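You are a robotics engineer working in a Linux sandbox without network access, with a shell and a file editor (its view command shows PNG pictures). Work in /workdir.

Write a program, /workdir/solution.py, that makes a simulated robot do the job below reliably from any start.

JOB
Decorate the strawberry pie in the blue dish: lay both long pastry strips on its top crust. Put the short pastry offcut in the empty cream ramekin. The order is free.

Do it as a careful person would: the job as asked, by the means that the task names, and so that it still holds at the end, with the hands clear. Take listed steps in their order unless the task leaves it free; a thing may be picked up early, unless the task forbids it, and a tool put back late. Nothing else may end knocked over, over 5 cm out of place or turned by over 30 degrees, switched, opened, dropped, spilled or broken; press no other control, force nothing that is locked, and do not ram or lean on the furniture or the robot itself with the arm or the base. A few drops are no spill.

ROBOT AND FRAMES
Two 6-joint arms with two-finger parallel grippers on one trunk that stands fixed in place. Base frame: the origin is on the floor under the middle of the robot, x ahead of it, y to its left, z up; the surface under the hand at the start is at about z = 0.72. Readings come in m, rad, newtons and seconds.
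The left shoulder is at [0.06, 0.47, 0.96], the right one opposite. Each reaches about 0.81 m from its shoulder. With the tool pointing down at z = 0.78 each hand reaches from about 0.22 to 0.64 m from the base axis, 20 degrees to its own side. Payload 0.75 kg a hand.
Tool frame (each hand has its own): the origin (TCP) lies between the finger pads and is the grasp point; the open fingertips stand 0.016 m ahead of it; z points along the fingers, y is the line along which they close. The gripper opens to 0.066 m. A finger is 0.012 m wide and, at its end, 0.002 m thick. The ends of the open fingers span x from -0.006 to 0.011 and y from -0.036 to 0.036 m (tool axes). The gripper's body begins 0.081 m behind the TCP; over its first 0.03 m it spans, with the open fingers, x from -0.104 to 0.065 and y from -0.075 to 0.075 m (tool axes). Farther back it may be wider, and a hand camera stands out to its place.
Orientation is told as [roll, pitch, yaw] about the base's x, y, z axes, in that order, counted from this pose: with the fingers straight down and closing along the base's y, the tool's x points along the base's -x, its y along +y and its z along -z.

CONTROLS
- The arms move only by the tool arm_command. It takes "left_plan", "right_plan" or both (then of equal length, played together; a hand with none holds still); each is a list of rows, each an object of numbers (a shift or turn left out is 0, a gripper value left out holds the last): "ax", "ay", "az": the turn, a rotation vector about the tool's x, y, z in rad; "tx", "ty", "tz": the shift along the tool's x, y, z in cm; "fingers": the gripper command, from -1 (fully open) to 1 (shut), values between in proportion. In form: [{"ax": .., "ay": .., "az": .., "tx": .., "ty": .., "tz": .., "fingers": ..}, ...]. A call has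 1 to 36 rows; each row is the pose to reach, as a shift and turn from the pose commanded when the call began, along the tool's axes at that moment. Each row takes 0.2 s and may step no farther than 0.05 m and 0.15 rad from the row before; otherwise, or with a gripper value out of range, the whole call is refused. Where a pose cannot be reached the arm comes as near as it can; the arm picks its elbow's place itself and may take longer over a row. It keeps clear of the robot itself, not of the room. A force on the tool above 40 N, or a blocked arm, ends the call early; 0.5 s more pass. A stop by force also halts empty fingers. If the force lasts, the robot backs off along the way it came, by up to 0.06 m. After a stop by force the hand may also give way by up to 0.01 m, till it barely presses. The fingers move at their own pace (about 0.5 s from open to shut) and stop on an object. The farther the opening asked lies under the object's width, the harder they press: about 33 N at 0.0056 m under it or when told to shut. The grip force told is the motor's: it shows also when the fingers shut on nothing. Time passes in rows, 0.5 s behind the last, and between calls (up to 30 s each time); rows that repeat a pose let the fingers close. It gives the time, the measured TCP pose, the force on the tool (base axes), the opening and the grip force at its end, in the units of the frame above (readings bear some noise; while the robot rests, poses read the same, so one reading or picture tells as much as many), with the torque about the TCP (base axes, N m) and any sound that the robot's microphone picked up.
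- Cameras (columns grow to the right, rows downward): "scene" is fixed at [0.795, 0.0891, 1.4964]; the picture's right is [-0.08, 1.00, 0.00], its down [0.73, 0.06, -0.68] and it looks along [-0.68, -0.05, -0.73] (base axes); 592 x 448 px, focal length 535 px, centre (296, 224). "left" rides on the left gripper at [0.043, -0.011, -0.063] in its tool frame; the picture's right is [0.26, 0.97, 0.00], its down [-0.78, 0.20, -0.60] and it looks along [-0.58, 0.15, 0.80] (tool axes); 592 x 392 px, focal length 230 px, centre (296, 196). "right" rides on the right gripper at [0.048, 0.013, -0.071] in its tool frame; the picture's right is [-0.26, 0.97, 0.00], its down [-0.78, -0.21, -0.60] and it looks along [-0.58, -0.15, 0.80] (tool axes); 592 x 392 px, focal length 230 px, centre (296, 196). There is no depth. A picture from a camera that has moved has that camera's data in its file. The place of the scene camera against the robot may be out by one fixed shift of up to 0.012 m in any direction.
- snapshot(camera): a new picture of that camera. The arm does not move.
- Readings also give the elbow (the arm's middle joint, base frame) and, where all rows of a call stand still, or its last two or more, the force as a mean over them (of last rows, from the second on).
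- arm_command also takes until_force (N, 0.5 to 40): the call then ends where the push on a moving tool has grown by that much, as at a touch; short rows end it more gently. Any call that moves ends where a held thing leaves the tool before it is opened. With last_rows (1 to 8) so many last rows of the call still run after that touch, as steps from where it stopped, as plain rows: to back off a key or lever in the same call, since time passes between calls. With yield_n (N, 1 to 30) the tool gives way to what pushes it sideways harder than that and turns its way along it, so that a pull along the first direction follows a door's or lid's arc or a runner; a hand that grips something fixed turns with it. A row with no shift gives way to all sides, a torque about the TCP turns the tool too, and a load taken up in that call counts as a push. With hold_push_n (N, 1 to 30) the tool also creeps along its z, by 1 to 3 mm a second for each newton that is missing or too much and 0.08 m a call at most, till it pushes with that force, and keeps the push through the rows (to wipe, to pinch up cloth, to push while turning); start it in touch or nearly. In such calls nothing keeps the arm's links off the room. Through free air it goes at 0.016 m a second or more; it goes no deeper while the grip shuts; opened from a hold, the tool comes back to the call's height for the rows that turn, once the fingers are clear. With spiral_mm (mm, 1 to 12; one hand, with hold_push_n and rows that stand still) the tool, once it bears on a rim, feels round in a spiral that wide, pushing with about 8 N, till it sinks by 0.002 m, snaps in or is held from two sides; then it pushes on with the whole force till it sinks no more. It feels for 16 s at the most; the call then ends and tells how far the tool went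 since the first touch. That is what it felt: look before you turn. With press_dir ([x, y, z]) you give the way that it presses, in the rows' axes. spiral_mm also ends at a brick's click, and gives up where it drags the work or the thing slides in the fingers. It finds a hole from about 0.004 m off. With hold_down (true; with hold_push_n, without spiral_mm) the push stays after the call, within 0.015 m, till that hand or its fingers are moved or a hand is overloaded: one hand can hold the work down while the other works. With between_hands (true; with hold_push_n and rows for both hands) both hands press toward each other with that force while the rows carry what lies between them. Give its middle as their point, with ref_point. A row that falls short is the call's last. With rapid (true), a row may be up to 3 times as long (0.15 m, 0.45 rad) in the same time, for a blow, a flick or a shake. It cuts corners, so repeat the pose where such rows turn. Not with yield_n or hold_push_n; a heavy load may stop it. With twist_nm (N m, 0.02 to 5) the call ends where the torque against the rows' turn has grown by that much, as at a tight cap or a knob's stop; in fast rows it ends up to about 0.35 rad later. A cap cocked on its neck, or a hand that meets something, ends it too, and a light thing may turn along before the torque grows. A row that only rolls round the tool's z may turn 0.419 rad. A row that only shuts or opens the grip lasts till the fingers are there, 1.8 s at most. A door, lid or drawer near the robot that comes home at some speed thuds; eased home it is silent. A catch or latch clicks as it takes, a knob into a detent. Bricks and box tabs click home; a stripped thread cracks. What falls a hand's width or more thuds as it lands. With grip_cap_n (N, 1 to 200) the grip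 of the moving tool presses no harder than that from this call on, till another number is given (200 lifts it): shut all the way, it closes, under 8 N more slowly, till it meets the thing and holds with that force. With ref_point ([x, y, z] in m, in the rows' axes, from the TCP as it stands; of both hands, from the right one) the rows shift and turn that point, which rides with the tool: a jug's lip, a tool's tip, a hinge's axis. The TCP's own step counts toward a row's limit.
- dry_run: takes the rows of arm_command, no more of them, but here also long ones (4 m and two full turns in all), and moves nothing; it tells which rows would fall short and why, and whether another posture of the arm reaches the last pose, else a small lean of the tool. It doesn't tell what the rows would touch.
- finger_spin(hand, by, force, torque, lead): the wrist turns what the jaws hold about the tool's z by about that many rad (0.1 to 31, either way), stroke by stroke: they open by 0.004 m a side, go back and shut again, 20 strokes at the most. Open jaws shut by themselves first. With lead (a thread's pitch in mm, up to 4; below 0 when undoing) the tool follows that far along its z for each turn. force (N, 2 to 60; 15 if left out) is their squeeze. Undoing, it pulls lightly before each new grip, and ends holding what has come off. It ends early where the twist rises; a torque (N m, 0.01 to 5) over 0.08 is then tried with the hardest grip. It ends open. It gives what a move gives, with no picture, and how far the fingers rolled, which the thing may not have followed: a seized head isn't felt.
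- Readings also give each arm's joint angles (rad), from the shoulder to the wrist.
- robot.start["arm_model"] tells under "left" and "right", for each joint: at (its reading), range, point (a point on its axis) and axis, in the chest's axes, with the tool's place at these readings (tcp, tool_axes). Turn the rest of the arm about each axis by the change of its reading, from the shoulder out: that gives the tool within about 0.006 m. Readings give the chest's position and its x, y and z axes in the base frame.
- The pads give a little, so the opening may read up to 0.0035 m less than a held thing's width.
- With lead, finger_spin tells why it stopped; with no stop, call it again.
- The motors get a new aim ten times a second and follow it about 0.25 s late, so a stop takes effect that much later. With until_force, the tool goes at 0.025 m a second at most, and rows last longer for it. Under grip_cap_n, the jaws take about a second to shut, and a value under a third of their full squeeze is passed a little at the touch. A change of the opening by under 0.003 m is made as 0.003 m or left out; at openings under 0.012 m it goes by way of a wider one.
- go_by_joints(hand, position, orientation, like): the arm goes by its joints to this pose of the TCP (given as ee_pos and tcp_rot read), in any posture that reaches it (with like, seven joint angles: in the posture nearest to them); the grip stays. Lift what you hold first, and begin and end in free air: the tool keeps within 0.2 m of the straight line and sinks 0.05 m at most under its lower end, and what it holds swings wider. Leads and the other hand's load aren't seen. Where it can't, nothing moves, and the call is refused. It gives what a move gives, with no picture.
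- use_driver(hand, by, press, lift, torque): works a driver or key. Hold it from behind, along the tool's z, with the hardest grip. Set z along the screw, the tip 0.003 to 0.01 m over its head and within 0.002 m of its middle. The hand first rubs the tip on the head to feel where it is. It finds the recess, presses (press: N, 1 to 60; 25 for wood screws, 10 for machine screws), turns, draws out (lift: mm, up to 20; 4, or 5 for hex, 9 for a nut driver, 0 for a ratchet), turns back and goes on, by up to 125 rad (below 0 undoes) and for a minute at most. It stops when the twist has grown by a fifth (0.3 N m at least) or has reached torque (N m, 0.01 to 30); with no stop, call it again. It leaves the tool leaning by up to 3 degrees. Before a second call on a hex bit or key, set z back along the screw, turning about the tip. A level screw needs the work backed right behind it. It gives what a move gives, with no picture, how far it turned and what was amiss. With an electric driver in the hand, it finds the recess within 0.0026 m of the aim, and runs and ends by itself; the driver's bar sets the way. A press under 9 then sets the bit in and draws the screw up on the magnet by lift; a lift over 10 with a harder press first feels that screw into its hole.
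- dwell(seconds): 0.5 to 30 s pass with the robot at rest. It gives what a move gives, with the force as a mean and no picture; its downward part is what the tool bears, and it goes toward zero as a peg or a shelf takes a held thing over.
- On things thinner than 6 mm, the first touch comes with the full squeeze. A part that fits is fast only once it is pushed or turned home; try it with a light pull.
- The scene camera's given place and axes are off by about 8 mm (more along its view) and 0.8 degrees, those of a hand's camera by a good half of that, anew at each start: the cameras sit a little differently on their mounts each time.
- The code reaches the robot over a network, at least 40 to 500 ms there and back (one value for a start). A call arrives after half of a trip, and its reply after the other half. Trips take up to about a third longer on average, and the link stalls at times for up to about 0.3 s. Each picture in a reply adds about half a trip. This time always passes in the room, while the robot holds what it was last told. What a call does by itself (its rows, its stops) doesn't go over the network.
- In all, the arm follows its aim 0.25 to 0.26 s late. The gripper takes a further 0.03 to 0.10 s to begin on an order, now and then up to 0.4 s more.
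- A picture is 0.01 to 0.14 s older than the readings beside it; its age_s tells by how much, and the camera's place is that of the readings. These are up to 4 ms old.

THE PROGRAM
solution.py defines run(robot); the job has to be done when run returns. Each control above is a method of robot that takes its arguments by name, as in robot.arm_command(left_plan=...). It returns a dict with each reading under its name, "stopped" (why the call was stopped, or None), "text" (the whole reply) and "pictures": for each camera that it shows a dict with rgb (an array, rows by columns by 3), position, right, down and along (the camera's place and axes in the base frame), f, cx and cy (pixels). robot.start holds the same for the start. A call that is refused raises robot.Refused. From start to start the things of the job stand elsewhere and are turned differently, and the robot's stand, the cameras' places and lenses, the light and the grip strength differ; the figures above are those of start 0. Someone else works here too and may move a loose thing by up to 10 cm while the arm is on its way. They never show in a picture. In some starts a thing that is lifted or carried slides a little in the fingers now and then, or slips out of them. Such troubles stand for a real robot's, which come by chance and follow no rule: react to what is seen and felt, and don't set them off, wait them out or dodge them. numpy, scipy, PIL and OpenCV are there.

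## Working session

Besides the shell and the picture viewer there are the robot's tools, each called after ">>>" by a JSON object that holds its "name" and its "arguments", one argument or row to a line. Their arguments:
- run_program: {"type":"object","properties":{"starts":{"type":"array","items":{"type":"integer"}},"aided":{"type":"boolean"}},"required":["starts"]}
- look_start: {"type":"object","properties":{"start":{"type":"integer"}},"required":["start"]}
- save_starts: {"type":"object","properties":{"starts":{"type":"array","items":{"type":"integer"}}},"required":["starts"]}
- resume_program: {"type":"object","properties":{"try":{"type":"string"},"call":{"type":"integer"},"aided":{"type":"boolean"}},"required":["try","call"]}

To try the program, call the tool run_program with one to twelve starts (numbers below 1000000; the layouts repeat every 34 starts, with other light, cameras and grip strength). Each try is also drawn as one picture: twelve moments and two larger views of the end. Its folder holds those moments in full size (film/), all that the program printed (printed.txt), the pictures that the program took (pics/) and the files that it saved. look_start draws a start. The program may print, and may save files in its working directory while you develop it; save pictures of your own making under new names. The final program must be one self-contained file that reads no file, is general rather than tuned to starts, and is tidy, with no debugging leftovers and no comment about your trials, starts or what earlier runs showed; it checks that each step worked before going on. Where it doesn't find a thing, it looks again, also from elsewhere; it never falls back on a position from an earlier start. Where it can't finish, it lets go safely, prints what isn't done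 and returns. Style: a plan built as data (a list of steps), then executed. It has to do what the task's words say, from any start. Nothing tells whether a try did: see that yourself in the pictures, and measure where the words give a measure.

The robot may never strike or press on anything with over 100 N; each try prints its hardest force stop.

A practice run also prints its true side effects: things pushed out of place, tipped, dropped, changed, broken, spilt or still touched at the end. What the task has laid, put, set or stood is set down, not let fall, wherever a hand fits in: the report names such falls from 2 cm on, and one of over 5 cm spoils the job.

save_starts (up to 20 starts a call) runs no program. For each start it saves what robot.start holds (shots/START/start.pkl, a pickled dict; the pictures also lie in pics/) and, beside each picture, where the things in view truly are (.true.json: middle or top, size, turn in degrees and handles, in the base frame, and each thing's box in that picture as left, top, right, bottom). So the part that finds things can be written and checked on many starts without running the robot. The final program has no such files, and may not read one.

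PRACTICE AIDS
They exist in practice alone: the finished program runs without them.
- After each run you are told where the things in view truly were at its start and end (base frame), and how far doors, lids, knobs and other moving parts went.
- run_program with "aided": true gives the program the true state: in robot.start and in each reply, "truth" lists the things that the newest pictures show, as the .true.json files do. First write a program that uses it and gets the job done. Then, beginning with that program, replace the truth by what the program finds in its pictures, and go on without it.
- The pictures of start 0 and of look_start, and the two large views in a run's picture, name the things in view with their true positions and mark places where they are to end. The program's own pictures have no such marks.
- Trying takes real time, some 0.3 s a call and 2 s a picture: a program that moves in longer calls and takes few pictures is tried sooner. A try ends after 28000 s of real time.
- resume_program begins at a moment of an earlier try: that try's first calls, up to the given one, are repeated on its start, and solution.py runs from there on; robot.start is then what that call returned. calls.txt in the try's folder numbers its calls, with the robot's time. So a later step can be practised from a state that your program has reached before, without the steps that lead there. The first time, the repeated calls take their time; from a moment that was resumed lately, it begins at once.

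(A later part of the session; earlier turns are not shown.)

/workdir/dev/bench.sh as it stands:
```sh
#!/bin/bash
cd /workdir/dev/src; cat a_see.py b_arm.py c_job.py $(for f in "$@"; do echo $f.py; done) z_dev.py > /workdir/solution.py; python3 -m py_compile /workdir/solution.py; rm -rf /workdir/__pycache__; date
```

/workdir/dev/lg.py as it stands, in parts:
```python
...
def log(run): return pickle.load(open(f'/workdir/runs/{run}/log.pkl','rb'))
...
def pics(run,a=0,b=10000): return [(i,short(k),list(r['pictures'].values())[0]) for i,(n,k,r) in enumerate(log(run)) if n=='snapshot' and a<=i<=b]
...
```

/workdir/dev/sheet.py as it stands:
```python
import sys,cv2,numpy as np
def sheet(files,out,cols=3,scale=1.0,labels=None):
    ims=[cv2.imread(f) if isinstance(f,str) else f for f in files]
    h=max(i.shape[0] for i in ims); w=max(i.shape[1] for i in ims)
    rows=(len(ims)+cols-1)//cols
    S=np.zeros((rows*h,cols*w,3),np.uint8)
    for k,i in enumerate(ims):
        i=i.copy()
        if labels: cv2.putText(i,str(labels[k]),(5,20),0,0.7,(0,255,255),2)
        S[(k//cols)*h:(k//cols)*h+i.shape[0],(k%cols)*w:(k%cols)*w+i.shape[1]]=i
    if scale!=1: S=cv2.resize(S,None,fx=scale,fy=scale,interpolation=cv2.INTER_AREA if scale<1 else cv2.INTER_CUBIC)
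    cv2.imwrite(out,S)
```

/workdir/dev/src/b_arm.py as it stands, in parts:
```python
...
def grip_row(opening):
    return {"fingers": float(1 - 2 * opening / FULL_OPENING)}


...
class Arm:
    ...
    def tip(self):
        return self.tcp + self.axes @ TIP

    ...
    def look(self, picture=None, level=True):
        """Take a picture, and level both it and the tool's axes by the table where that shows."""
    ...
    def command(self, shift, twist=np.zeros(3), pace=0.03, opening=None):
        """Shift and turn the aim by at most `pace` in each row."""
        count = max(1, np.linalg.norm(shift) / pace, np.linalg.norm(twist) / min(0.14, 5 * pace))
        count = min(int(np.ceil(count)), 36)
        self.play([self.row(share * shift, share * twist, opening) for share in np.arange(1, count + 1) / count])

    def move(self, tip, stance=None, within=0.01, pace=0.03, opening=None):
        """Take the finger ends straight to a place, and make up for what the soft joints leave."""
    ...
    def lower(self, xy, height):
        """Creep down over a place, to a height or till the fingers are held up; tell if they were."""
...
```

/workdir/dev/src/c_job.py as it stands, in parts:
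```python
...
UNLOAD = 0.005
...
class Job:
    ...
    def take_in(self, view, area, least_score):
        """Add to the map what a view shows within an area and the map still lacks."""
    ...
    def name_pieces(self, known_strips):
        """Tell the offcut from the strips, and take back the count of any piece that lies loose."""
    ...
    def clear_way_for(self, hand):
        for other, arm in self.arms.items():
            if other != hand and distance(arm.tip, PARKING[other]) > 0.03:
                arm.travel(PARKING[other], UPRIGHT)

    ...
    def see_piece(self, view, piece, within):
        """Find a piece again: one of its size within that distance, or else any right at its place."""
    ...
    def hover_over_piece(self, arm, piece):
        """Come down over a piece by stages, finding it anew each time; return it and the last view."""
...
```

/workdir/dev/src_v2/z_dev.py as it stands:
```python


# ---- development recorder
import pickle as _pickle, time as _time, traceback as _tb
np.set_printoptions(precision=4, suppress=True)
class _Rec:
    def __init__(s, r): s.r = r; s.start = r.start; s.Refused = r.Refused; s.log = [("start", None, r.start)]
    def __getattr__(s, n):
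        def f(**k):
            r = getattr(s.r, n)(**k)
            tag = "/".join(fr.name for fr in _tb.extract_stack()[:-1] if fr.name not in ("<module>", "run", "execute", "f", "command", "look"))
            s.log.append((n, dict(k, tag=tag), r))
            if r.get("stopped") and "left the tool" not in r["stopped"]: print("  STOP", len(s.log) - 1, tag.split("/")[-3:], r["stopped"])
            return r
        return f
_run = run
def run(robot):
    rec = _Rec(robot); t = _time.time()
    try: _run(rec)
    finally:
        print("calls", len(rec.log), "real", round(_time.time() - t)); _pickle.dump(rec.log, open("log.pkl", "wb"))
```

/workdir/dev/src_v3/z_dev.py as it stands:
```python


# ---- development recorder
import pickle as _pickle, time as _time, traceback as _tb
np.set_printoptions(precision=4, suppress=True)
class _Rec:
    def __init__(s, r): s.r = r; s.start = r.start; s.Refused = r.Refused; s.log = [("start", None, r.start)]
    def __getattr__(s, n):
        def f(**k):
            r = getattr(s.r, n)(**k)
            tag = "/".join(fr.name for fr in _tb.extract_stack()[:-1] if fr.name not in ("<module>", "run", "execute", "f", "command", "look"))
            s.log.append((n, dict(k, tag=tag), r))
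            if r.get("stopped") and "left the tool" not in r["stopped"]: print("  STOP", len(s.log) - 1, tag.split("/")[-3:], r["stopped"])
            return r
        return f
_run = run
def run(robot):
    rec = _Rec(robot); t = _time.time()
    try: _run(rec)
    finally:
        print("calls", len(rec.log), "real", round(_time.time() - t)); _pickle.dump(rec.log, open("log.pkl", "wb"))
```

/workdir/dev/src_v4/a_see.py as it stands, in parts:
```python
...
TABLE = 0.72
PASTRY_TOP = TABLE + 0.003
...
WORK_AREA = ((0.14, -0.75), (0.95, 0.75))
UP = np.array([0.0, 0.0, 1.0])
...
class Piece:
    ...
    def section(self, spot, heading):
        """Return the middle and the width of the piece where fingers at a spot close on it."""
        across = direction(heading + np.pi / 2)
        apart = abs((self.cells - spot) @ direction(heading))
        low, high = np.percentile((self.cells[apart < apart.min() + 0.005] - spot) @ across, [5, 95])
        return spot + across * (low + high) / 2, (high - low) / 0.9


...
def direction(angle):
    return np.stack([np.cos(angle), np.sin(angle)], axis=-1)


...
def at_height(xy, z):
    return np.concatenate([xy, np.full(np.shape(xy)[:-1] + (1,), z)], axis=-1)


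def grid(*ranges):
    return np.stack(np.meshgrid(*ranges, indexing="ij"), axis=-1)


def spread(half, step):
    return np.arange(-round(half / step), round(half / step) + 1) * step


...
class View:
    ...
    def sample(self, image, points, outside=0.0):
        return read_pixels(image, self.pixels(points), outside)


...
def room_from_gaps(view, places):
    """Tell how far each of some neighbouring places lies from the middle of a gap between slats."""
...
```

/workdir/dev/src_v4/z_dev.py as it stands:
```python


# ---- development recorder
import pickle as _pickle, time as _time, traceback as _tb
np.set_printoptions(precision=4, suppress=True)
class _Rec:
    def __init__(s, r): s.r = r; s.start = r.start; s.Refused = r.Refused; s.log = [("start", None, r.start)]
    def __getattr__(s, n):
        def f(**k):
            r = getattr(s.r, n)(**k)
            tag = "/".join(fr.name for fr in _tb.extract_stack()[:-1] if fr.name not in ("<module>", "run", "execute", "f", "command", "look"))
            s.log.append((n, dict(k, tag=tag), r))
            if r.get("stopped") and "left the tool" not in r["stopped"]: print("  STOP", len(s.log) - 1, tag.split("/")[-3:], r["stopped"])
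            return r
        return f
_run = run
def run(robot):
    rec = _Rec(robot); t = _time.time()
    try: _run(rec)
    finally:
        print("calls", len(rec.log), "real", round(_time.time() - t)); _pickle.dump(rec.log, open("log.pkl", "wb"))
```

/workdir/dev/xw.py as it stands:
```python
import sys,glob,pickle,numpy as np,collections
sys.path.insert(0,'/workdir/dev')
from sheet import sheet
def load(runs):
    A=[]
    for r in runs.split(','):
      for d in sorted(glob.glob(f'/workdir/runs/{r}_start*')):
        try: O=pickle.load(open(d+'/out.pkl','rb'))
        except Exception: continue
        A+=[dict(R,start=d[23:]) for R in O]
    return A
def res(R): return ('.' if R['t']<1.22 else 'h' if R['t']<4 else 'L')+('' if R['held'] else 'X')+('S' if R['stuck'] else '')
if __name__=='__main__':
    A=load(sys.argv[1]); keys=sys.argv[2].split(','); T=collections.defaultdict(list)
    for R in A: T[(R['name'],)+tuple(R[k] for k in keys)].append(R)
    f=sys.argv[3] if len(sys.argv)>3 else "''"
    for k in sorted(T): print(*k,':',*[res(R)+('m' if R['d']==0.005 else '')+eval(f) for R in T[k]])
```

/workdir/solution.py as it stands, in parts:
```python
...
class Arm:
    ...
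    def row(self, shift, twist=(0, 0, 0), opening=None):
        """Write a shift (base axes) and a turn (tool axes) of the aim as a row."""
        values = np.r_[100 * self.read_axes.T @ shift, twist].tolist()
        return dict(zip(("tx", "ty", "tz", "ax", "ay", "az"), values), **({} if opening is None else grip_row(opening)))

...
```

```bash
cd /workdir && grep -l grip_cap runs/*/solution.py | cut -d/ -f2 | cut -d_ -f1 | uniq | tr '\n' ' '; echo; for r in $(grep -l grip_cap runs/*/solution.py | cut -d/ -f2 | sort -t_ -u -k1,1); do echo "== $r"; grep -h grip_cap runs/$r/solution.py | cut -c1-230 | head -4; head -c 420 runs/$r/printed.txt; done 2>/dev/null | head -90
cat > dev/xh.py <<'EOF'
import sys,glob,os,numpy as np
sys.path.insert(0,'/workdir/dev')
from lg import log
for d in sorted(glob.glob(f'/workdir/runs/{sys.argv[1]}_start*')):
    L=log(os.path.basename(d)); out=[]
    for i,(n,k,r) in enumerate(L):
        if n=='arm_command' and 'squeeze' in k['tag']:
            h='left' if 'left_plan' in k else 'right'; row=k[h+'_plan'][0]
            if 'fingers' in row:
                w=(1-row['fingers'])*33; j=i+1; ws=[r[h+'_gripper_width']*1000-w]
                while L[j][0]=='arm_command' and 'squeeze' in L[j][1]['tag']: ws.append(L[j][2][h+'_gripper_width']*1000-w); j+=1
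                lat=L[i+1][2]['time']-r['time']-0.7
                out.append(f"{w:.1f}:{r['time']-L[i-1][2]['time']-lat:.1f}s "+','.join('%+.1f'%x for x in ws))
    print(d[23:],' | '.join(out))
EOF
python3 dev/xh.py 049
```

```text
004 012 013 014 015 019 043 046 047 
== 004_start2
            g.go(h,f=fing(w),hold=3,tag='w%.3f'%w,grip_cap_n=5); g.snap(h)
        g.go(h,f=1,hold=0,tag='shut',grip_cap_n=5); g.snap(h)
            g.go(h,f=fing(w),hold=3,tag='w%.3f'%w,grip_cap_n=5); g.snap(h)
still    t   1.5 [0.3297 0.1285 1.012 ] lag [-0.1  0.   0.2] [ 0.4  0.5 -0.2] F [-4.0, 6.9, -4.1] w 0.066 0.0 
over     t   4.8 [0.3473 0.0313 0.8632] lag [-1.7  3.3  3.2] [0.8 0.3 0.4] F [-10.3, 17.0, 1.2] w 0.066 0.0 
dwell    t   6.8 [0.3476 0.0308 0.8629] lag [-1.4  2.8  2.9] [0.7 0.3 0.3] F [-9.6, 14.0, 0.5] w 0.066 0.1 
dwell    t  10.8 [0.3477 0.0299 0.8628] lag [-1.3  1.9  2.8] [0.6 0.2 0.2] F [-7.0, 10.0, 2.== 012_start0
            arm.reading = arm.robot.arm_command(**{arm.hand + "_plan": [dict(fingers=float(1 - 2 * target / FULL_OPENING))] * 5}, grip_cap_n=4)
## o r slow0 rel1 l3 W14.3 | at y-0.8 | shut y0.4 w6.1 | hang z3 t10 L52 | down11 z3 t11 L52 | open z3 t11 L52 d0 | up z3 t11 L52 | end z3 t11 L52 d0
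## B l slow2 rel0 l9 W16.6 | at y-0.7 | shut y-2.0 w5.9 | hang z86 t102 L59 | down8 z5 t19 L55 | open z5 t19 L55 d-1 | up z26 t44 L52 | end z24 t45 L52 d-30
## B l slow2 rel0 l9 W16.6 | at y-0.7 | shut y-2.0 w5.9 | hang z86 t102 L59 | down8 z5 t19 L55 | open z5 t19 L55 == 013_start0
            arm.reading = arm.robot.arm_command(**{arm.hand + "_plan": [dict(fingers=float(1 - 2 * target / FULL_OPENING))] * 5}, grip_cap_n=4)
## o r - l3 W14.5 | shut y1.6 w5.9 | down13 z13 t19 L40 | open z11 t15 L43 d-9 | end z15 t27 L38 d-21
## B l P1 l9 W16.6 | shut y-0.9 w6.3 | hang z36 t61 L45 | down7 z5 t14 L54 | open z5 t14 L54 d0 | end z5 t14 L54 d0
## A l P3 l3 W13.1 | shut y-1.7 w6.3 | hang z43 t62 L38 | down7 z6 t14 L62 | open z7 t14 L62 d1 | end z7 t14 L62 d1
calls 125 real 289
== 014_start11
            arm.reading = arm.robot.arm_command(**{arm.hand + "_plan": [dict(fingers=float(1 - 2 * target / FULL_OPENING))] * 5}, grip_cap_n=7)
  STOP 18 ['_run_code', 'pick_up', 'close'] stopped in row 2 (right hand): the held thing left the tool; the commanded pose is now the measured one
## o r slow1 l3 W14.2 | shut y2.6 w4.3 | hang z47 t54 L36 | down4 z4 t12 L37 | end z3 t11 L33 d1
calls 36 real 71
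== 015_start0
            arm.reading = arm.robot.arm_command(**{arm.hand + "_plan": [dict(fingers=float(1 - 2 * target / FULL_OPENING))] * 5}, grip_cap_n=7)
## o r - l3 W14.4 | shut y1.4 w5.5 | down13 z12 t20 L41 SETBACK the right fingers did not get to their opening
calls 52 real 183
== 019_start21
            t0, _ = go([a, a], grip_cap_n=cap); t1, w = go([b]); t2, w2 = go([b]); t3, w3 = go([a]); out.append(f"{a*1000:.0f}>{b*1000:.0f}: {t1-t0:.1f}s {w:.1f} ({t2-t1:.1f}s {w2:.1f}) open {t3-t2:.1f}s {w3:.1f}")
    go([0.026], grip_cap_n=200)
200 | 66>6: 1.3s 6.2 (1.0s 6.2) open 1.4s 65.5 | 26>6: 1.2s 5.0 (0.9s 5.0) open 1.2s 25.9 | 26>6: 1.2s 6.0 (0.9s 6.0) open 1.2s 26.2 | 26>11: 1.2s 11.0 (0.9s 11.0) open 1.2s 26.2
7 | 66>6: 4.7s 11.0 (1.0s 6.5) open 1.4s 66.0 | 26>6: 1.9s 8.2 (1.0s 5.5) open 1.2s 25.7 | 26>6: 1.9s 5.3 (1.0s 5.3) open 1.2s 26.4 | 26>11: 1.7s 11.5 (1.0s 11.5) open 1.2s 26.4
3 | 66>6: 5.2s 6.5 (1.1s 6.5) open 1.3s 65.5 | 26>6: 2.0s 6.0 (== 043_start39
            go([G(26)], grip_cap_n=200); arm.command(0.025 * UP)
STYLES = dict(near="(go([G(W+1.5)]), go([G(w)]))[1]", cap20="go([G(w)], grip_cap_n=20)", cap2="go([G(w)], grip_cap_n=2)", ramp="go([G(W+1.5)]) * 0 + go([G(W-1.6), G(w-1.2)])")
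## cap2 A 1.4s -0.3 -0.3
## ramp A 0.9s -1.8 -0.9
## near A 1.4s +0.4 +0.4
## cap20 A 1.6s -0.9 -0.9
## ramp B 0.9s -2.4 -1.5
## near B 0.7s +0.3 +0.3
## cap2 B 5.6s +11.0 +11.0
## cap20 B 2.0s +0.7 +0.7
calls 133 real 155
== 046_start2
            arm.lower(spot, z0); go([G(26)], grip_cap_n=200); arm.command(0.025 * UP)
calls 279 real 755
== 047_start0
            arm.lower(spot, z0); go([G(26)], grip_cap_n=200); arm.move(at_height(spot, TABLE + 0.02), within=0.005, pace=0.015)
calls 264 real 663Traceback (most recent call last):
  File "/workdir/dev/xh.py", line 13, in <module>
    out.append(f"{w:.1f}:{r['time']-L[i-1][2]['time']-lat:.1f}s "+','.join('%+.1f'%x for x in ws))
                                    ~~~~~~~~~^^^^^^^^
KeyError: 'time'
```

```bash
cd /workdir && sed -i "s/L\[i-1\]\[2\]\['time'\]/next(x[2]['time'] for x in L[i-1::-1] if 'time' in x[2])/" dev/xh.py && python3 dev/xh.py 049; python3 - <<'EOF'
import sys; sys.path.insert(0,'/workdir/dev')
from lg import log
L=log('049_start0'); print([ (list(r.keys()), r['text'][:200]) for n,k,r in L if n=='snapshot'][0])
EOF
```

```text
0 10.7:5.8s -0.0,-0.0 | 12.6:1.5s -2.1,+1.1,-1.3,-1.5 | 9.8:1.8s +0.7,+0.7 | 11.3:1.2s +0.2,+0.2 | 7.6:1.1s -0.3,-0.3 | 13.0:1.2s -2.5,+0.9,+1.1 | 6.5:1.7s +0.0,+0.0 | 6.6:1.1s -0.3,-0.3 | 5.0:1.7s -1.4,+1.1,+1.1
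1 11.0:2.1s -0.8,-0.8 | 12.4:1.6s +0.8,+0.8 | 9.9:1.4s +0.0,+0.0
11 10.4:0.9s -0.5,-0.5 | 11.9:5.6s +0.3,+0.3 | 9.6:1.1s -0.9,-0.9
12 10.7:1.2s -0.2,-0.6 | 12.1:1.2s -0.0,-0.0 | 10.2:1.7s -0.1,-0.1 | 9.2:1.2s -0.2,-0.2
14 10.9:1.0s -0.1,-0.3 | 12.3:1.8s -0.7,-0.7 | 9.4:1.5s +0.5,+0.5 | 8.3:1.0s -0.9,-0.9
15 10.8:1.5s +0.4,+0.4 | 12.5:1.5s +0.9,+0.9 | 10.4:2.3s +0.2,+0.5 | 9.8:1.3s +0.4,+0.4
16 10.5:1.5s +0.2,+0.2 | 12.3:1.5s +0.7,+0.7 | 9.9:1.2s -0.2,-0.2
2 11.0:1.6s +0.2,+0.2 | 12.4:1.5s +0.2,+0.2 | 10.0:6.2s +0.2,+0.2
3 10.8:2.0s +0.0,+0.0 | 12.3:1.4s -0.1,-0.1
5 10.3:1.8s +0.3,+0.5 | 12.3:1.8s -0.2,-0.1 | 6.7:1.6s +0.1,+0.1 | 17.3:1.7s -0.0,-0.0 | 16.0:1.2s +0.7,+0.7 | 13.2:1.0s -1.3,-1.3 | 10.0:1.2s -0.6,-0.6
7 11.0:1.0s +0.0,-0.5 | 13.3:1.2s -0.3,-0.3 | 10.4:1.0s +0.3,+0.3
9 10.7:3.8s +0.2,+0.2 | 12.9:4.4s +0.0,+0.0 | 10.6:1.5s -0.2,-0.2 | 9.4:0.9s -0.2,-0.2
(['stopped', 'text', 'taken', 'truth', 'pictures'], 'taken')
```

```bash
cd /workdir && python3 - <<'EOF'
import sys; sys.path.insert(0,'dev')
from xw import *
from lg import log
rows=[]
for s in ('0','1','2','3','5','7','9','11','12','16'):
    O=[R for R in load('048') if R['start']==s]; L=log('048_start'+s)
    U=[i for i,(n,k,r) in enumerate(L) if n=='arm_command' and 'left_plan' in k and abs(k['left_plan'][0].get('tz',0)+0.5)<0.02 and L[i-1][0]=='arm_command' and 'lower' in L[i-1][1]['tag']]
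    for R,i in zip(O,U):
        j=next(j for j in range(i+1,len(L)) if L[j][0]=='arm_command' and 'fingers' in L[j][1]['left_plan'][0])
        z=lambda j:L[j][2]['left_ee_pos'][2]*1000
        rows.append((R['name'],res(R),f"s{s} dz {z(i)-z(i-1):+.1f} {z(j)-z(i):+.1f} Fz {L[j-1][2]['left_wrist_force'][2]:+.0f} g {L[j][2]['left_grasp_force']:.1f},{L[j+2][2]['left_grasp_force']:.1f}"))
for r in sorted(rows):
    if r[0]=='A' or r[1]!='.': print(*r,end=' | ')
EOF
```

```text
A . s1 dz +0.0 -0.2 Fz +6 g 1.2,1.1 | A . s1 dz +0.1 -0.2 Fz +5 g 2.6,1.8 | A . s11 dz +0.0 -0.2 Fz +5 g 0.0,0.0 | A . s11 dz -0.1 +0.2 Fz +7 g 0.0,0.4 | A . s12 dz +0.1 -0.1 Fz +6 g 0.3,0.1 | A . s12 dz +0.1 -0.1 Fz +7 g 0.1,0.0 | A . s16 dz +0.0 -0.1 Fz +4 g 0.4,0.0 | A . s16 dz -0.1 +0.2 Fz +4 g 0.8,0.4 | A . s5 dz +0.0 +0.0 Fz +10 g 0.0,0.4 | A . s5 dz +0.0 +0.0 Fz +4 g 1.1,0.7 | A . s5 dz +0.0 +0.0 Fz +4 g 1.8,1.6 | A . s7 dz +0.0 +0.1 Fz +8 g 0.1,0.3 | A . s9 dz +0.0 +0.0 Fz +6 g 0.6,0.1 | A . s9 dz -0.1 +0.0 Fz +3 g 0.5,0.7 | A L s0 dz +0.0 +0.0 Fz +6 g 0.4,1.4 | A L s1 dz +0.0 +0.1 Fz +6 g 0.1,0.0 | A L s2 dz +0.0 -0.1 Fz +6 g 0.3,0.5 | A L s2 dz +0.0 -0.3 Fz +3 g 0.0,0.3 | A L s9 dz -0.1 +0.0 Fz +8 g 0.7,0.4 | A h s11 dz +0.0 +0.1 Fz +9 g 0.1,0.1 | A h s2 dz +0.0 -0.1 Fz +3 g 0.0,0.0 | A h s3 dz +0.0 +0.0 Fz +8 g 0.7,0.9 | A h s3 dz +0.0 +0.2 Fz +10 g 0.4,0.6 | A hX s0 dz +0.0 +0.0 Fz +8 g 0.1,0.2 | A hX s0 dz -0.1 +0.1 Fz +10 g 0.2,0.4 | A hX s12 dz +0.0 +0.0 Fz +5 g 0.0,0.0 | A hX s16 dz +0.0 +0.0 Fz +5 g 0.0,0.1 | A hX s3 dz +0.0 -0.2 Fz +3 g 0.6,0.9 | A hX s7 dz +0.0 +0.2 Fz +1 g 0.0,0.0 | A hX s7 dz -0.3 +0.0 Fz +3 g 0.1,0.0 | B .S s0 dz +0.0 +1.8 Fz +1 g 0.3,0.1 | B .S s11 dz +0.1 -0.1 Fz +4 g 0.2,0.0 | B .S s2 dz -0.1 -0.1 Fz +4 g 0.0,0.4 | B .S s9 dz +0.1 +0.1 Fz +4 g 0.1,0.1 | B .X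 s12 dz +0.1 -0.1 Fz +6 g 0.5,0.2 | B .X s7 dz -0.2 +0.1 Fz +1 g 0.1,0.1 | B .XS s1 dz +0.1 -0.1 Fz -1 g 1.8,0.2 | B .XS s12 dz +0.0 +0.2 Fz +2 g 0.5,0.4 | B .XS s3 dz +0.0 -0.2 Fz +6 g 2.8,2.9 | B hS s5 dz +0.0 +0.1 Fz +2 g 0.0,0.0 | B hX s2 dz +0.0 -0.1 Fz +4 g 0.1,0.1 | 
```

```bash
cd /workdir/dev/src && cat > w16.py <<'EOF'


def run(robot):
    job = Job(robot); job.take_in(job.scene, WORK_AREA, 0.45); job.name_pieces([]); arm = job.arms["left"]; job.clear_way_for("left")
    G = lambda w, **k: dict(grip_row(w / 1000), **k)
    def go(rows, **k):
        t = arm.reading["time"]; arm.reading = robot.arm_command(left_plan=rows, **k); return arm.reading["time"] - t
    rng = np.random.default_rng(int(abs(robot.start["left_wrist_force"][0]) * 1e5) + SEED); out = []
    piece = min([p for p in job.loose if p.kind == "strip"], key=lambda p: p.xy[0])
    piece, view = job.hover_over_piece(arm, piece); ahead = direction(arm.stance.heading); across = direction(arm.stance.heading + np.pi / 2)
    offsets = spread(0.016, 0.001); side = -np.sign(offsets[room_from_gaps(view, piece.xy + offsets[:, None] * ahead).argmin()]) or 1
    styles = list(rng.permutation(list(STYLES))) + list(rng.permutation(list(STYLES))) + list(rng.permutation(list(STYLES)))
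    def width(view, at):
        cells = at + grid(spread(0.003, 0.001), spread(0.012, 0.0002)) @ np.array([ahead, across])
        y = view.sample(view.yellow, at_height(cells, PASTRY_TOP)); lit = view.sample(view.light, at_height(cells, PASTRY_TOP)) > 0.16
        return ((y > (np.median(y[:, 50:70]) + np.median(view.yellow[view.light > 0.7])) / 2) & lit).sum(axis=1) * 0.2
    for d in (0.005, 0.028, -0.028, 0.0165, -0.016):
        key = styles.pop(); R = dict(key=key, name="A", d=d, pics=[])
        try:
            spot = piece.xy + side * d * ahead
            arm.move(at_height(spot, TABLE + 0.016), within=0.005, pace=0.015)
            close_up = job.see_piece(arm.look(level=False), piece, 0.02) or piece
            spot, W = close_up.section(spot, arm.stance.heading); R["W"] = W = W * 1000
            arm.lower(spot, TABLE - 0.012); arm.command(UNLOAD * UP)
        except Setback as e:
            print(e); break
        v = arm.look(level=False); R["w0"] = width(v, arm.tip[:2]); R["pics"].append(v.rgb)
        pre, close = STYLES[key]; env = dict(G=G, go=go, W=W, w=W - 3.3); eval(pre, env)
        lat = min(go([{}]), go([{}])) - 0.7
        R["t"] = eval(close, env) - lat; R["ws"] = [arm.opening * 1000]
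        for _ in range(3): go([{}]); R["ws"].append(arm.opening * 1000)
        R["pics"].append(arm.look(level=False).rgb)
        go([G(26)], grip_cap_n=200)
        v = arm.look(level=False); R["w1"] = width(v, arm.tip[:2]); R["pics"].append(v.rgb)
        R["pics"] = [np.array(p[40:260, 186:426]) for p in R["pics"]]; out.append(R)
        arm.command(0.022 * UP)
    _pickle.dump(out, open("out.pkl", "wb"))
EOF
cat > m.py <<'EOF'
SEED = 0
STYLES = {"base": ("0", "go([G(w)])"),
          "back": ("go([G(w+36)])", "go([G(w-4, tz=-0.11), G(w, tz=0.0)])"),
          "move": ("0", "go([G(w, tz=-0.11), dict(tz=0.0)])"),
          "cap8": ("0", "go([G(w)], grip_cap_n=8)")}
EOF
cat > ../xd.py <<'EOF'
import sys; sys.path.insert(0,'/workdir/dev')
from xw import *
T=collections.defaultdict(list)
for R in load(sys.argv[1]): T[R['key']].append(R)
for k in sorted(T): print(k,':',*[f"{R['start']}:{R['t']:.1f}{'!' if np.ptp(R['ws'])>1 else ''}({R['ws'][-1]-R['W']+3.3:+.0f}|{np.sort(R['w1'])[2]-R['ws'][-1]:+.1f})" for R in T[k]])
EOF
cd /workdir && dev/bench.sh w16 m
```

```text
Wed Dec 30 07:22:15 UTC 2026
```

>>> {"name": "run_program", "arguments": {
  "starts": [0,2,3,5,7,9,11,12,14,15,16,19]
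}}

```text
start 0: the program ran to its end; ended at 113 s after 119 calls; force stops 0; side effects: none; picture: runs/050_start0/film.png
truly, at the start (base frame, m): pastry offcut middle [0.379, -0.07, 0.722]; ramekin middle [0.255, -0.263, 0.743], turned -52.0 degrees; pastry strip middle [0.349, 0.028, 0.722]; strawberry pie middle [0.372, 0.337, 0.753]; pastry strip middle [0.449, 0.035, 0.722]; pie dish middle [0.372, 0.334, 0.751], turned 0.0 degrees; baking sheet middle [0.39, 0.33, 0.729], turned 0.0 degrees
truly, at the end (base frame, m): pastry offcut middle [0.379, -0.07, 0.722]; ramekin middle [0.255, -0.263, 0.743], turned -52.0 degrees; pastry strip middle [0.346, 0.027, 0.722]; strawberry pie middle [0.372, 0.337, 0.753]; pastry strip middle [0.449, 0.035, 0.722]; baking sheet middle [0.39, 0.33, 0.729], turned 0.0 degrees; pie dish middle [0.372, 0.334, 0.751], turned 0.0 degrees
calls 120 real 199

start 2: the program ran to its end; ended at 140 s after 124 calls; force stops 0; side effects: none; picture: runs/050_start2/film.png
truly, at the start (base frame, m): pastry offcut middle [0.379, -0.07, 0.722]; ramekin middle [0.354, -0.291, 0.743], turned -179.0 degrees; pastry strip middle [0.349, 0.028, 0.722]; strawberry pie middle [0.372, 0.337, 0.753]; pastry strip middle [0.449, 0.035, 0.722]; pie dish middle [0.372, 0.334, 0.751], turned 0.0 degrees; baking sheet middle [0.39, 0.33, 0.729], turned 0.0 degrees
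truly, at the end (base frame, m): pastry offcut middle [0.379, -0.07, 0.722]; ramekin middle [0.354, -0.291, 0.743], turned -179.0 degrees; pastry strip middle [0.348, 0.028, 0.722]; strawberry pie middle [0.372, 0.337, 0.753]; pastry strip middle [0.449, 0.035, 0.722]; baking sheet middle [0.39, 0.33, 0.729], turned 0.0 degrees; pie dish middle [0.372, 0.334, 0.751], turned 0.0 degrees
calls 125 real 231

start 3: the program ran to its end; ended at 121 s after 120 calls; force stops 0; side effects: none; picture: runs/050_start3/film.png
truly, at the start (base frame, m): pastry offcut middle [0.379, -0.07, 0.722]; ramekin middle [0.28, -0.134, 0.743], turned 69.0 degrees; pastry strip middle [0.349, 0.028, 0.722]; strawberry pie middle [0.372, 0.337, 0.753]; pastry strip middle [0.449, 0.035, 0.722]; pie dish middle [0.372, 0.334, 0.751], turned 0.0 degrees; baking sheet middle [0.39, 0.33, 0.729], turned 0.0 degrees
truly, at the end (base frame, m): pastry offcut middle [0.379, -0.07, 0.722]; ramekin middle [0.28, -0.134, 0.743], turned 69.0 degrees; pastry strip middle [0.345, 0.027, 0.722]; strawberry pie middle [0.372, 0.337, 0.753]; pastry strip middle [0.449, 0.035, 0.722]; baking sheet middle [0.39, 0.33, 0.729], turned 0.0 degrees; pie dish middle [0.372, 0.334, 0.751], turned 0.0 degrees
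calls 121 real 217

start 5: the program ran to its end; ended at 105 s after 115 calls; force stops 0; side effects: none; picture: runs/050_start5/film.png
truly, at the start (base frame, m): pastry offcut middle [0.379, -0.02, 0.722]; ramekin middle [0.329, -0.122, 0.743], turned -89.0 degrees; pastry strip middle [0.349, 0.078, 0.722]; strawberry pie middle [0.372, 0.387, 0.753]; pastry strip middle [0.449, 0.085, 0.722]; pie dish middle [0.372, 0.384, 0.751], turned 0.0 degrees; baking sheet middle [0.39, 0.38, 0.729], turned 0.0 degrees
truly, at the end (base frame, m): pastry offcut middle [0.379, -0.02, 0.722]; ramekin middle [0.329, -0.122, 0.743], turned -89.0 degrees; pastry strip middle [0.348, 0.078, 0.722]; strawberry pie middle [0.372, 0.387, 0.753]; pastry strip middle [0.449, 0.085, 0.722]; baking sheet middle [0.39, 0.38, 0.729], turned 0.0 degrees; pie dish middle [0.372, 0.384, 0.751], turned 0.0 degrees; dough ball middle [0.555, -0.618, 0.753]; pastry board middle [0.55, -0.62, 0.728], turned -88.0 degrees
calls 116 real 193

start 7: the program ran to its end; ended at 97 s after 119 calls; force stops 0; side effects: none; picture: runs/050_start7/film.png
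truly, at the start (base frame, m): pastry offcut middle [0.379, -0.07, 0.722]; ramekin middle [0.258, -0.24, 0.743], turned 50.0 degrees; pastry strip middle [0.349, 0.028, 0.722]; strawberry pie middle [0.372, 0.337, 0.753]; pastry strip middle [0.449, 0.035, 0.722]; pie dish middle [0.372, 0.334, 0.751], turned 0.0 degrees; baking sheet middle [0.39, 0.33, 0.729], turned 0.0 degrees
truly, at the end (base frame, m): pastry offcut middle [0.379, -0.07, 0.722]; ramekin middle [0.258, -0.24, 0.743], turned 50.0 degrees; pastry strip middle [0.348, 0.029, 0.722]; strawberry pie middle [0.372, 0.337, 0.753]; pastry strip middle [0.449, 0.035, 0.722]; baking sheet middle [0.39, 0.33, 0.729], turned 0.0 degrees; pie dish middle [0.372, 0.334, 0.751], turned 0.0 degrees
calls 120 real 192

start 9: the program ran to its end; ended at 93 s after 109 calls; force stops 0; side effects: none; picture: runs/050_start9/film.png
truly, at the start (base frame, m): pastry offcut middle [0.379, -0.07, 0.722]; ramekin middle [0.275, -0.206, 0.743], turned -97.0 degrees; pastry strip middle [0.349, 0.028, 0.722]; strawberry pie middle [0.372, 0.337, 0.753]; pastry strip middle [0.449, 0.035, 0.722]; pie dish middle [0.372, 0.334, 0.751], turned 0.0 degrees; baking sheet middle [0.39, 0.33, 0.729], turned 0.0 degrees
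truly, at the end (base frame, m): pastry offcut middle [0.379, -0.07, 0.722]; ramekin middle [0.275, -0.206, 0.743], turned -97.0 degrees; pastry strip middle [0.351, 0.029, 0.722]; strawberry pie middle [0.372, 0.337, 0.753]; pastry strip middle [0.449, 0.035, 0.722]; baking sheet middle [0.39, 0.33, 0.729], turned 0.0 degrees; pie dish middle [0.372, 0.334, 0.751], turned 0.0 degrees
calls 110 real 185

start 11: the program ran to its end; ended at 101 s after 125 calls; force stops 0; side effects: none; picture: runs/050_start11/film.png
truly, at the start (base frame, m): pastry offcut middle [0.379, -0.07, 0.722]; ramekin middle [0.256, -0.147, 0.743], turned -174.0 degrees; pastry strip middle [0.349, 0.028, 0.722]; strawberry pie middle [0.372, 0.337, 0.753]; pastry strip middle [0.449, 0.035, 0.722]; pie dish middle [0.372, 0.334, 0.751], turned 0.0 degrees; baking sheet middle [0.39, 0.33, 0.729], turned 0.0 degrees
truly, at the end (base frame, m): pastry offcut middle [0.379, -0.07, 0.722]; ramekin middle [0.256, -0.147, 0.743], turned -174.0 degrees; pastry strip middle [0.35, 0.028, 0.723]; strawberry pie middle [0.372, 0.337, 0.753]; pastry strip middle [0.449, 0.035, 0.722]; baking sheet middle [0.39, 0.33, 0.729], turned 0.0 degrees; pie dish middle [0.372, 0.334, 0.751], turned 0.0 degrees
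calls 126 real 176

start 12: the program ran to its end; ended at 114 s after 121 calls; force stops 0; side effects: none; picture: runs/050_start12/film.png
truly, at the start (base frame, m): pastry offcut middle [0.379, -0.07, 0.722]; ramekin middle [0.381, -0.213, 0.743], turned 15.0 degrees; pastry strip middle [0.349, 0.028, 0.722]; strawberry pie middle [0.372, 0.337, 0.753]; pastry strip middle [0.449, 0.035, 0.722]; pie dish middle [0.372, 0.334, 0.751], turned 0.0 degrees; baking sheet middle [0.39, 0.33, 0.729], turned 0.0 degrees
truly, at the end (base frame, m): pastry offcut middle [0.379, -0.07, 0.722]; ramekin middle [0.381, -0.213, 0.743], turned 15.0 degrees; pastry strip middle [0.348, 0.027, 0.722]; strawberry pie middle [0.372, 0.337, 0.753]; pastry strip middle [0.449, 0.035, 0.722]; baking sheet middle [0.39, 0.33, 0.729], turned 0.0 degrees; pie dish middle [0.372, 0.334, 0.751], turned 0.0 degrees
calls 122 real 204

start 14: the program ran to its end; ended at 93 s after 118 calls; force stops 0; side effects: none; picture: runs/050_start14/film.png
truly, at the start (base frame, m): pastry offcut middle [0.379, -0.07, 0.722]; ramekin middle [0.341, -0.19, 0.743], turned 71.0 degrees; pastry strip middle [0.349, 0.028, 0.722]; strawberry pie middle [0.372, 0.337, 0.753]; pastry strip middle [0.449, 0.035, 0.722]; pie dish middle [0.372, 0.334, 0.751], turned 0.0 degrees; baking sheet middle [0.39, 0.33, 0.729], turned 0.0 degrees
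truly, at the end (base frame, m): pastry offcut middle [0.379, -0.07, 0.722]; ramekin middle [0.341, -0.19, 0.743], turned 71.0 degrees; pastry strip middle [0.345, 0.027, 0.722]; strawberry pie middle [0.372, 0.337, 0.753]; pastry strip middle [0.449, 0.035, 0.722]; baking sheet middle [0.39, 0.33, 0.729], turned 0.0 degrees; pie dish middle [0.372, 0.334, 0.751], turned 0.0 degrees
calls 119 real 176

start 15: the program ran to its end; ended at 138 s after 118 calls; force stops 0; side effects: none; picture: runs/050_start15/film.png
truly, at the start (base frame, m): pastry offcut middle [0.379, -0.07, 0.722]; ramekin middle [0.351, -0.195, 0.743], turned 145.0 degrees; pastry strip middle [0.349, 0.028, 0.722]; strawberry pie middle [0.372, 0.337, 0.753]; pastry strip middle [0.449, 0.035, 0.722]; pie dish middle [0.372, 0.334, 0.751], turned 0.0 degrees; baking sheet middle [0.39, 0.33, 0.729], turned 0.0 degrees
truly, at the end (base frame, m): pastry offcut middle [0.379, -0.07, 0.722]; ramekin middle [0.351, -0.195, 0.743], turned 145.0 degrees; pastry strip middle [0.345, 0.027, 0.722]; strawberry pie middle [0.372, 0.337, 0.753]; pastry strip middle [0.449, 0.035, 0.722]; baking sheet middle [0.39, 0.33, 0.729], turned 0.0 degrees; pie dish middle [0.372, 0.334, 0.751], turned 0.0 degrees
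calls 119 real 226

start 16: the program ran to its end; ended at 122 s after 117 calls; force stops 0; side effects: none; picture: runs/050_start16/film.png
truly, at the start (base frame, m): pastry offcut middle [0.379, -0.02, 0.722]; ramekin middle [0.237, -0.075, 0.743], turned 63.0 degrees; pastry strip middle [0.349, 0.078, 0.722]; strawberry pie middle [0.372, 0.387, 0.753]; pastry strip middle [0.449, 0.085, 0.722]; pie dish middle [0.372, 0.384, 0.751], turned 0.0 degrees; baking sheet middle [0.39, 0.38, 0.729], turned 0.0 degrees
truly, at the end (base frame, m): pastry offcut middle [0.379, -0.02, 0.722]; ramekin middle [0.237, -0.075, 0.743], turned 63.0 degrees; pastry strip middle [0.349, 0.079, 0.722]; strawberry pie middle [0.372, 0.387, 0.753]; pastry strip middle [0.449, 0.085, 0.722]; baking sheet middle [0.39, 0.38, 0.729], turned 0.0 degrees; pie dish middle [0.372, 0.384, 0.751], turned 0.0 degrees; dough ball middle [0.555, -0.618, 0.753]; pastry board middle [0.55, -0.62, 0.728], turned -88.0 degrees
calls 118 real 213

start 19: the program ran to its end; ended at 100 s after 119 calls; force stops 0; side effects: none; picture: runs/050_start19/film.png
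truly, at the start (base frame, m): pastry offcut middle [0.379, -0.07, 0.722]; ramekin middle [0.268, -0.244, 0.743], turned 15.0 degrees; pastry strip middle [0.349, 0.028, 0.722]; strawberry pie middle [0.372, 0.337, 0.753]; pastry strip middle [0.449, 0.035, 0.722]; pie dish middle [0.372, 0.334, 0.751], turned 0.0 degrees; baking sheet middle [0.39, 0.33, 0.729], turned 0.0 degrees
truly, at the end (base frame, m): pastry offcut middle [0.379, -0.07, 0.722]; ramekin middle [0.268, -0.244, 0.743], turned 15.0 degrees; pastry strip middle [0.346, 0.028, 0.723]; strawberry pie middle [0.372, 0.337, 0.753]; pastry strip middle [0.449, 0.035, 0.722]; baking sheet middle [0.39, 0.33, 0.729], turned 0.0 degrees; pie dish middle [0.372, 0.334, 0.751], turned 0.0 degrees
calls 120 real 177
```

```bash
cd /workdir && python3 dev/xd.py 050
```

```text
back : 0:1.5(-0|+0.7) 11:1.3(+0|+0.7) 12:1.4(+0|+0.7) 14:1.3(+0|+0.5) 15:0.8(+0|+0.6) 15:1.4(+0|+0.5) 16:0.9(+0|+1.2) 16:0.9(-0|+0.5) 19:1.5(-1|+0.6) 2:1.5(+1|-2.2) 2:1.0(-0|+0.8) 3:0.9(-0|+0.5) 5:0.9(-0|+1.3) 7:1.4(-0|+0.9) 9:1.4(+0|+0.3)
base : 0:0.8(+0|+0.9) 11:1.0(-0|+1.2) 12:0.9(-1|+1.5) 14:1.6(+1|-1.4) 15:0.8(+0|+1.0) 16:0.9(+0|+1.3) 19:0.8!(-1|+1.2) 19:0.7(-1|+1.1) 2:1.0(-0|+1.0) 3:0.8(-1|+0.6) 5:0.8(+1|+1.3) 7:5.2(+0|+1.1) 9:0.8(+0|+1.1)
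cap8 : 0:2.2(+1|-1.3) 0:2.4(+1|-1.6) 11:2.1(+0|-2.1) 11:1.9(-1|+1.2) 12:1.9(+1|-1.7) 12:1.3(-1|+1.3) 14:2.2(-1|+1.2) 14:1.2(-0|+1.6) 15:1.7(-0|+1.6) 16:2.1(+0|-0.8) 19:2.4(-0|-0.4) 2:1.5(+0|+0.3) 3:2.3(-1|+0.8) 3:1.6(-0|+1.3) 5:3.9(-1|+1.1) 7:1.6!(-0|+0.2) 9:2.4!(+0|-0.1) 9:2.1(-0|-0.3)
move : 0:0.9(+0|+1.0) 11:1.4(+1|-1.2) 12:0.9(+1|+0.9) 14:0.8!(+0|-0.7) 15:0.8(-0|+1.2) 16:0.9(-0|+0.9) 19:1.5(+0|-2.5) 2:0.8(+0|+0.5) 3:0.9(-1|+0.9) 5:0.7(+0|+0.9) 5:0.9(-0|+1.3) 7:0.9(+0|+1.7) 7:0.9(+0|+1.8) 9:1.0(-0|+1.7)
```

```bash
cd /workdir && python3 - <<'EOF'
import sys; sys.path.insert(0,'dev')
from xw import *
from lg import log
shown=0
for s in sorted({R['start'] for R in load('050')}):
    O=[R for R in load('050') if R['start']==s]; L=log('050_start'+s)
    C=[i for i,(n,k,r) in enumerate(L) if n=='arm_command' and 'left_plan' in k and 0.6<k['left_plan'][0].get('fingers',0)]
    for R,i in zip(O,C):
        d=np.sort(R['w1'])[2]-R['ws'][-1]
        if L[i][2]['stopped'] or d<0: print(s,R['key'],'%.1f %+.1f'%(R['t'],d),(L[i][2]['stopped'] or '')[:60], end=' | ')
        if R['key']=='base' and shown<2 and (d<0)==(shown==1):
            shown+=1; print('\n',[l for l in L[i][2]['text'].split('\n') if not l.startswith(('right','chest'))],list(L[i][2].keys()))
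EOF
python3 - <<'EOF'
import sys; sys.path.insert(0,'/workdir/dev')
from xw import *
A=load('050'); A.sort(key=lambda R:np.sort(R['w1'])[2]-R['ws'][-1]); A=A[:8]+A[-30:-22]
ims=[];labs=[]
for R in A:
    ims.append(R['pics'][1][90:170,80:170][...,::-1]); labs.append('%s %+.1f'%(R['start'],np.sort(R['w1'])[2]-R['ws'][-1]))
sheet(ims,'/workdir/dev/view/a.png',8,2.4,labs)
EOF
```

```text
 ['time: 65.1', 'left_ee_pos: [0.3479, 0.062, 0.7363]', 'left_tcp_rot: [-0.03, -0.017, -1.44]', 'left_wrist_force: [-6.7, 8.8, 8.4]', 'left_mean force: [-7.37, 9.99, 7.81]', 'left_ft_torque: [-0.19, -0.02, 0.1]', 'left_gripper_width: 0.0113', 'left_grasp_force: 1.9', 'left_joint angles: [0.942, 0.829, 0.0, 1.396, 0.044, 0.916, -0.524]', 'left_elbow: [0.2141, 0.2581, 1.1189]', "left joints allow a turn about the tool's z of: [2.443, -3.491]"] ['stopped', 'text', 'time', 'left_ee_pos', 'left_tcp_rot', 'left_wrist_force', 'left_mean force', 'left_ft_torque', 'left_gripper_width', 'left_grasp_force', 'left_joint angles', 'left_elbow', 'right_ee_pos', 'right_tcp_rot', 'right_wrist_force', 'right_mean force', 'right_ft_torque', 'right_gripper_width', 'right_grasp_force', 'right_joint angles', 'right_elbow', "left joints allow a turn about the tool's z of", 'chest position', 'chest axes', 'pictures']
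0 cap8 2.2 -1.3  | 0 cap8 2.4 -1.6  | 11 cap8 2.1 -2.1  | 11 move 1.4 -1.2  | 12 cap8 1.9 -1.7  | 14 move 0.8 -0.7  | 14 base 1.6 -1.4  | 
 ['time: 56.5', 'left_ee_pos: [0.3451, 0.0547, 0.7361]', 'left_tcp_rot: [0.016, -0.024, -1.482]', 'left_wrist_force: [-5.5, 7.7, 6.2]', 'left_mean force: [-7.34, 10.95, 6.49]', 'left_ft_torque: [0.25, 0.15, -0.02]', 'left_gripper_width: 0.0118', 'left_grasp_force: 0.1', 'left_joint angles: [0.97, 0.826, 0.0, 1.403, -0.002, 0.885, -0.511]', 'left_elbow: [0.2079, 0.255, 1.1191]', "left joints allow a turn about the tool's z of: [2.443, -3.491]"] ['stopped', 'text', 'time', 'left_ee_pos', 'left_tcp_rot', 'left_wrist_force', 'left_mean force', 'left_ft_torque', 'left_gripper_width', 'left_grasp_force', 'left_joint angles', 'left_elbow', 'right_ee_pos', 'right_tcp_rot', 'right_wrist_force', 'right_mean force', 'right_ft_torque', 'right_gripper_width', 'right_grasp_force', 'right_joint angles', 'right_elbow', "left joints allow a turn about the tool's z of", 'chest position', 'chest axes', 'pictures']
16 cap8 2.1 -0.8  | 19 move 1.5 -2.5  | 19 cap8 2.4 -0.4  | 2 back 1.5 -2.2  | 3 cap8 2.3 +0.8 stopped in row 1 (left hand): the held thing left the tool;  | 5 cap8 3.9 +1.1 stopped in row 1 (left hand): the held thing left the tool;  | 9 cap8 2.4 -0.1 stopped in row 1 (left hand): the held thing left the tool;  | 9 cap8 2.1 -0.3  | 
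```

View /workdir/dev/view/a.png

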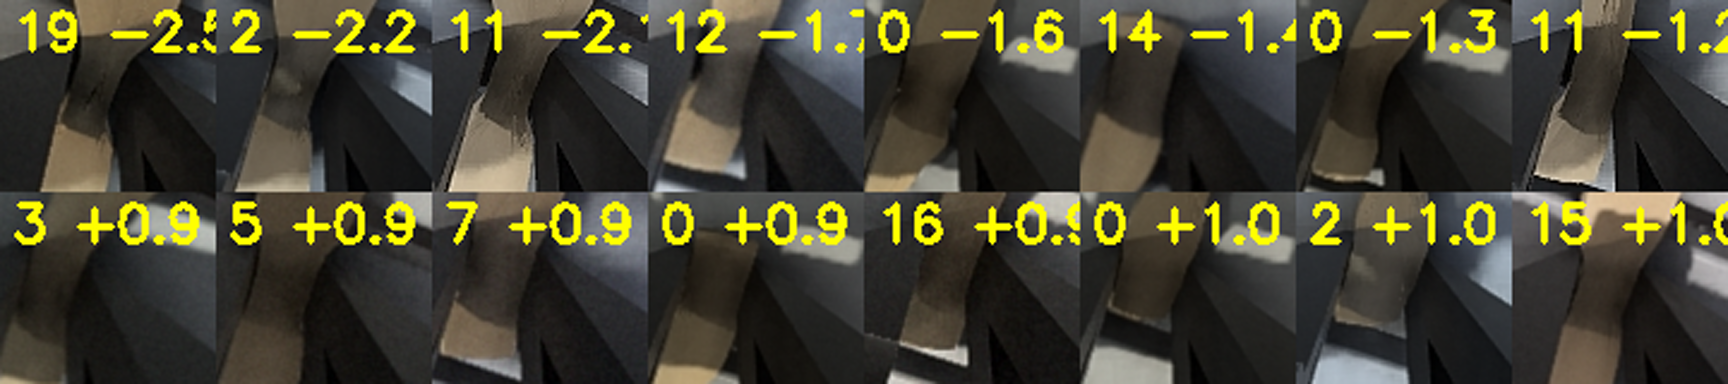

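```bash
cd /workdir && python3 - <<'EOF'
import sys; sys.path.insert(0,'/workdir/dev')
from lg import *
sel=[]
for run in ('049_start3','049_start0','049_start1'):
    P=pics(run); idx=[j for j,(i,t,p) in enumerate(P) if 'has_pastry' in t]
    j=idx[1]
    sel+=[(run[4:],)+P[k] for k in {'049_start3':(j-4,j-1,j,j+1,j+2,j+3),'049_start0':(j-1,j,j+1),'049_start1':(j,j+1,j+2)}[run]]
sheet([p['rgb'][...,::-1] for r,i,t,p in sel],'/workdir/dev/view/a.png',4,0.7,[f'{r} {i} {t.split("/")[-1]}' for r,i,t,p in sel])
EOF
```

```text
(no output)
```

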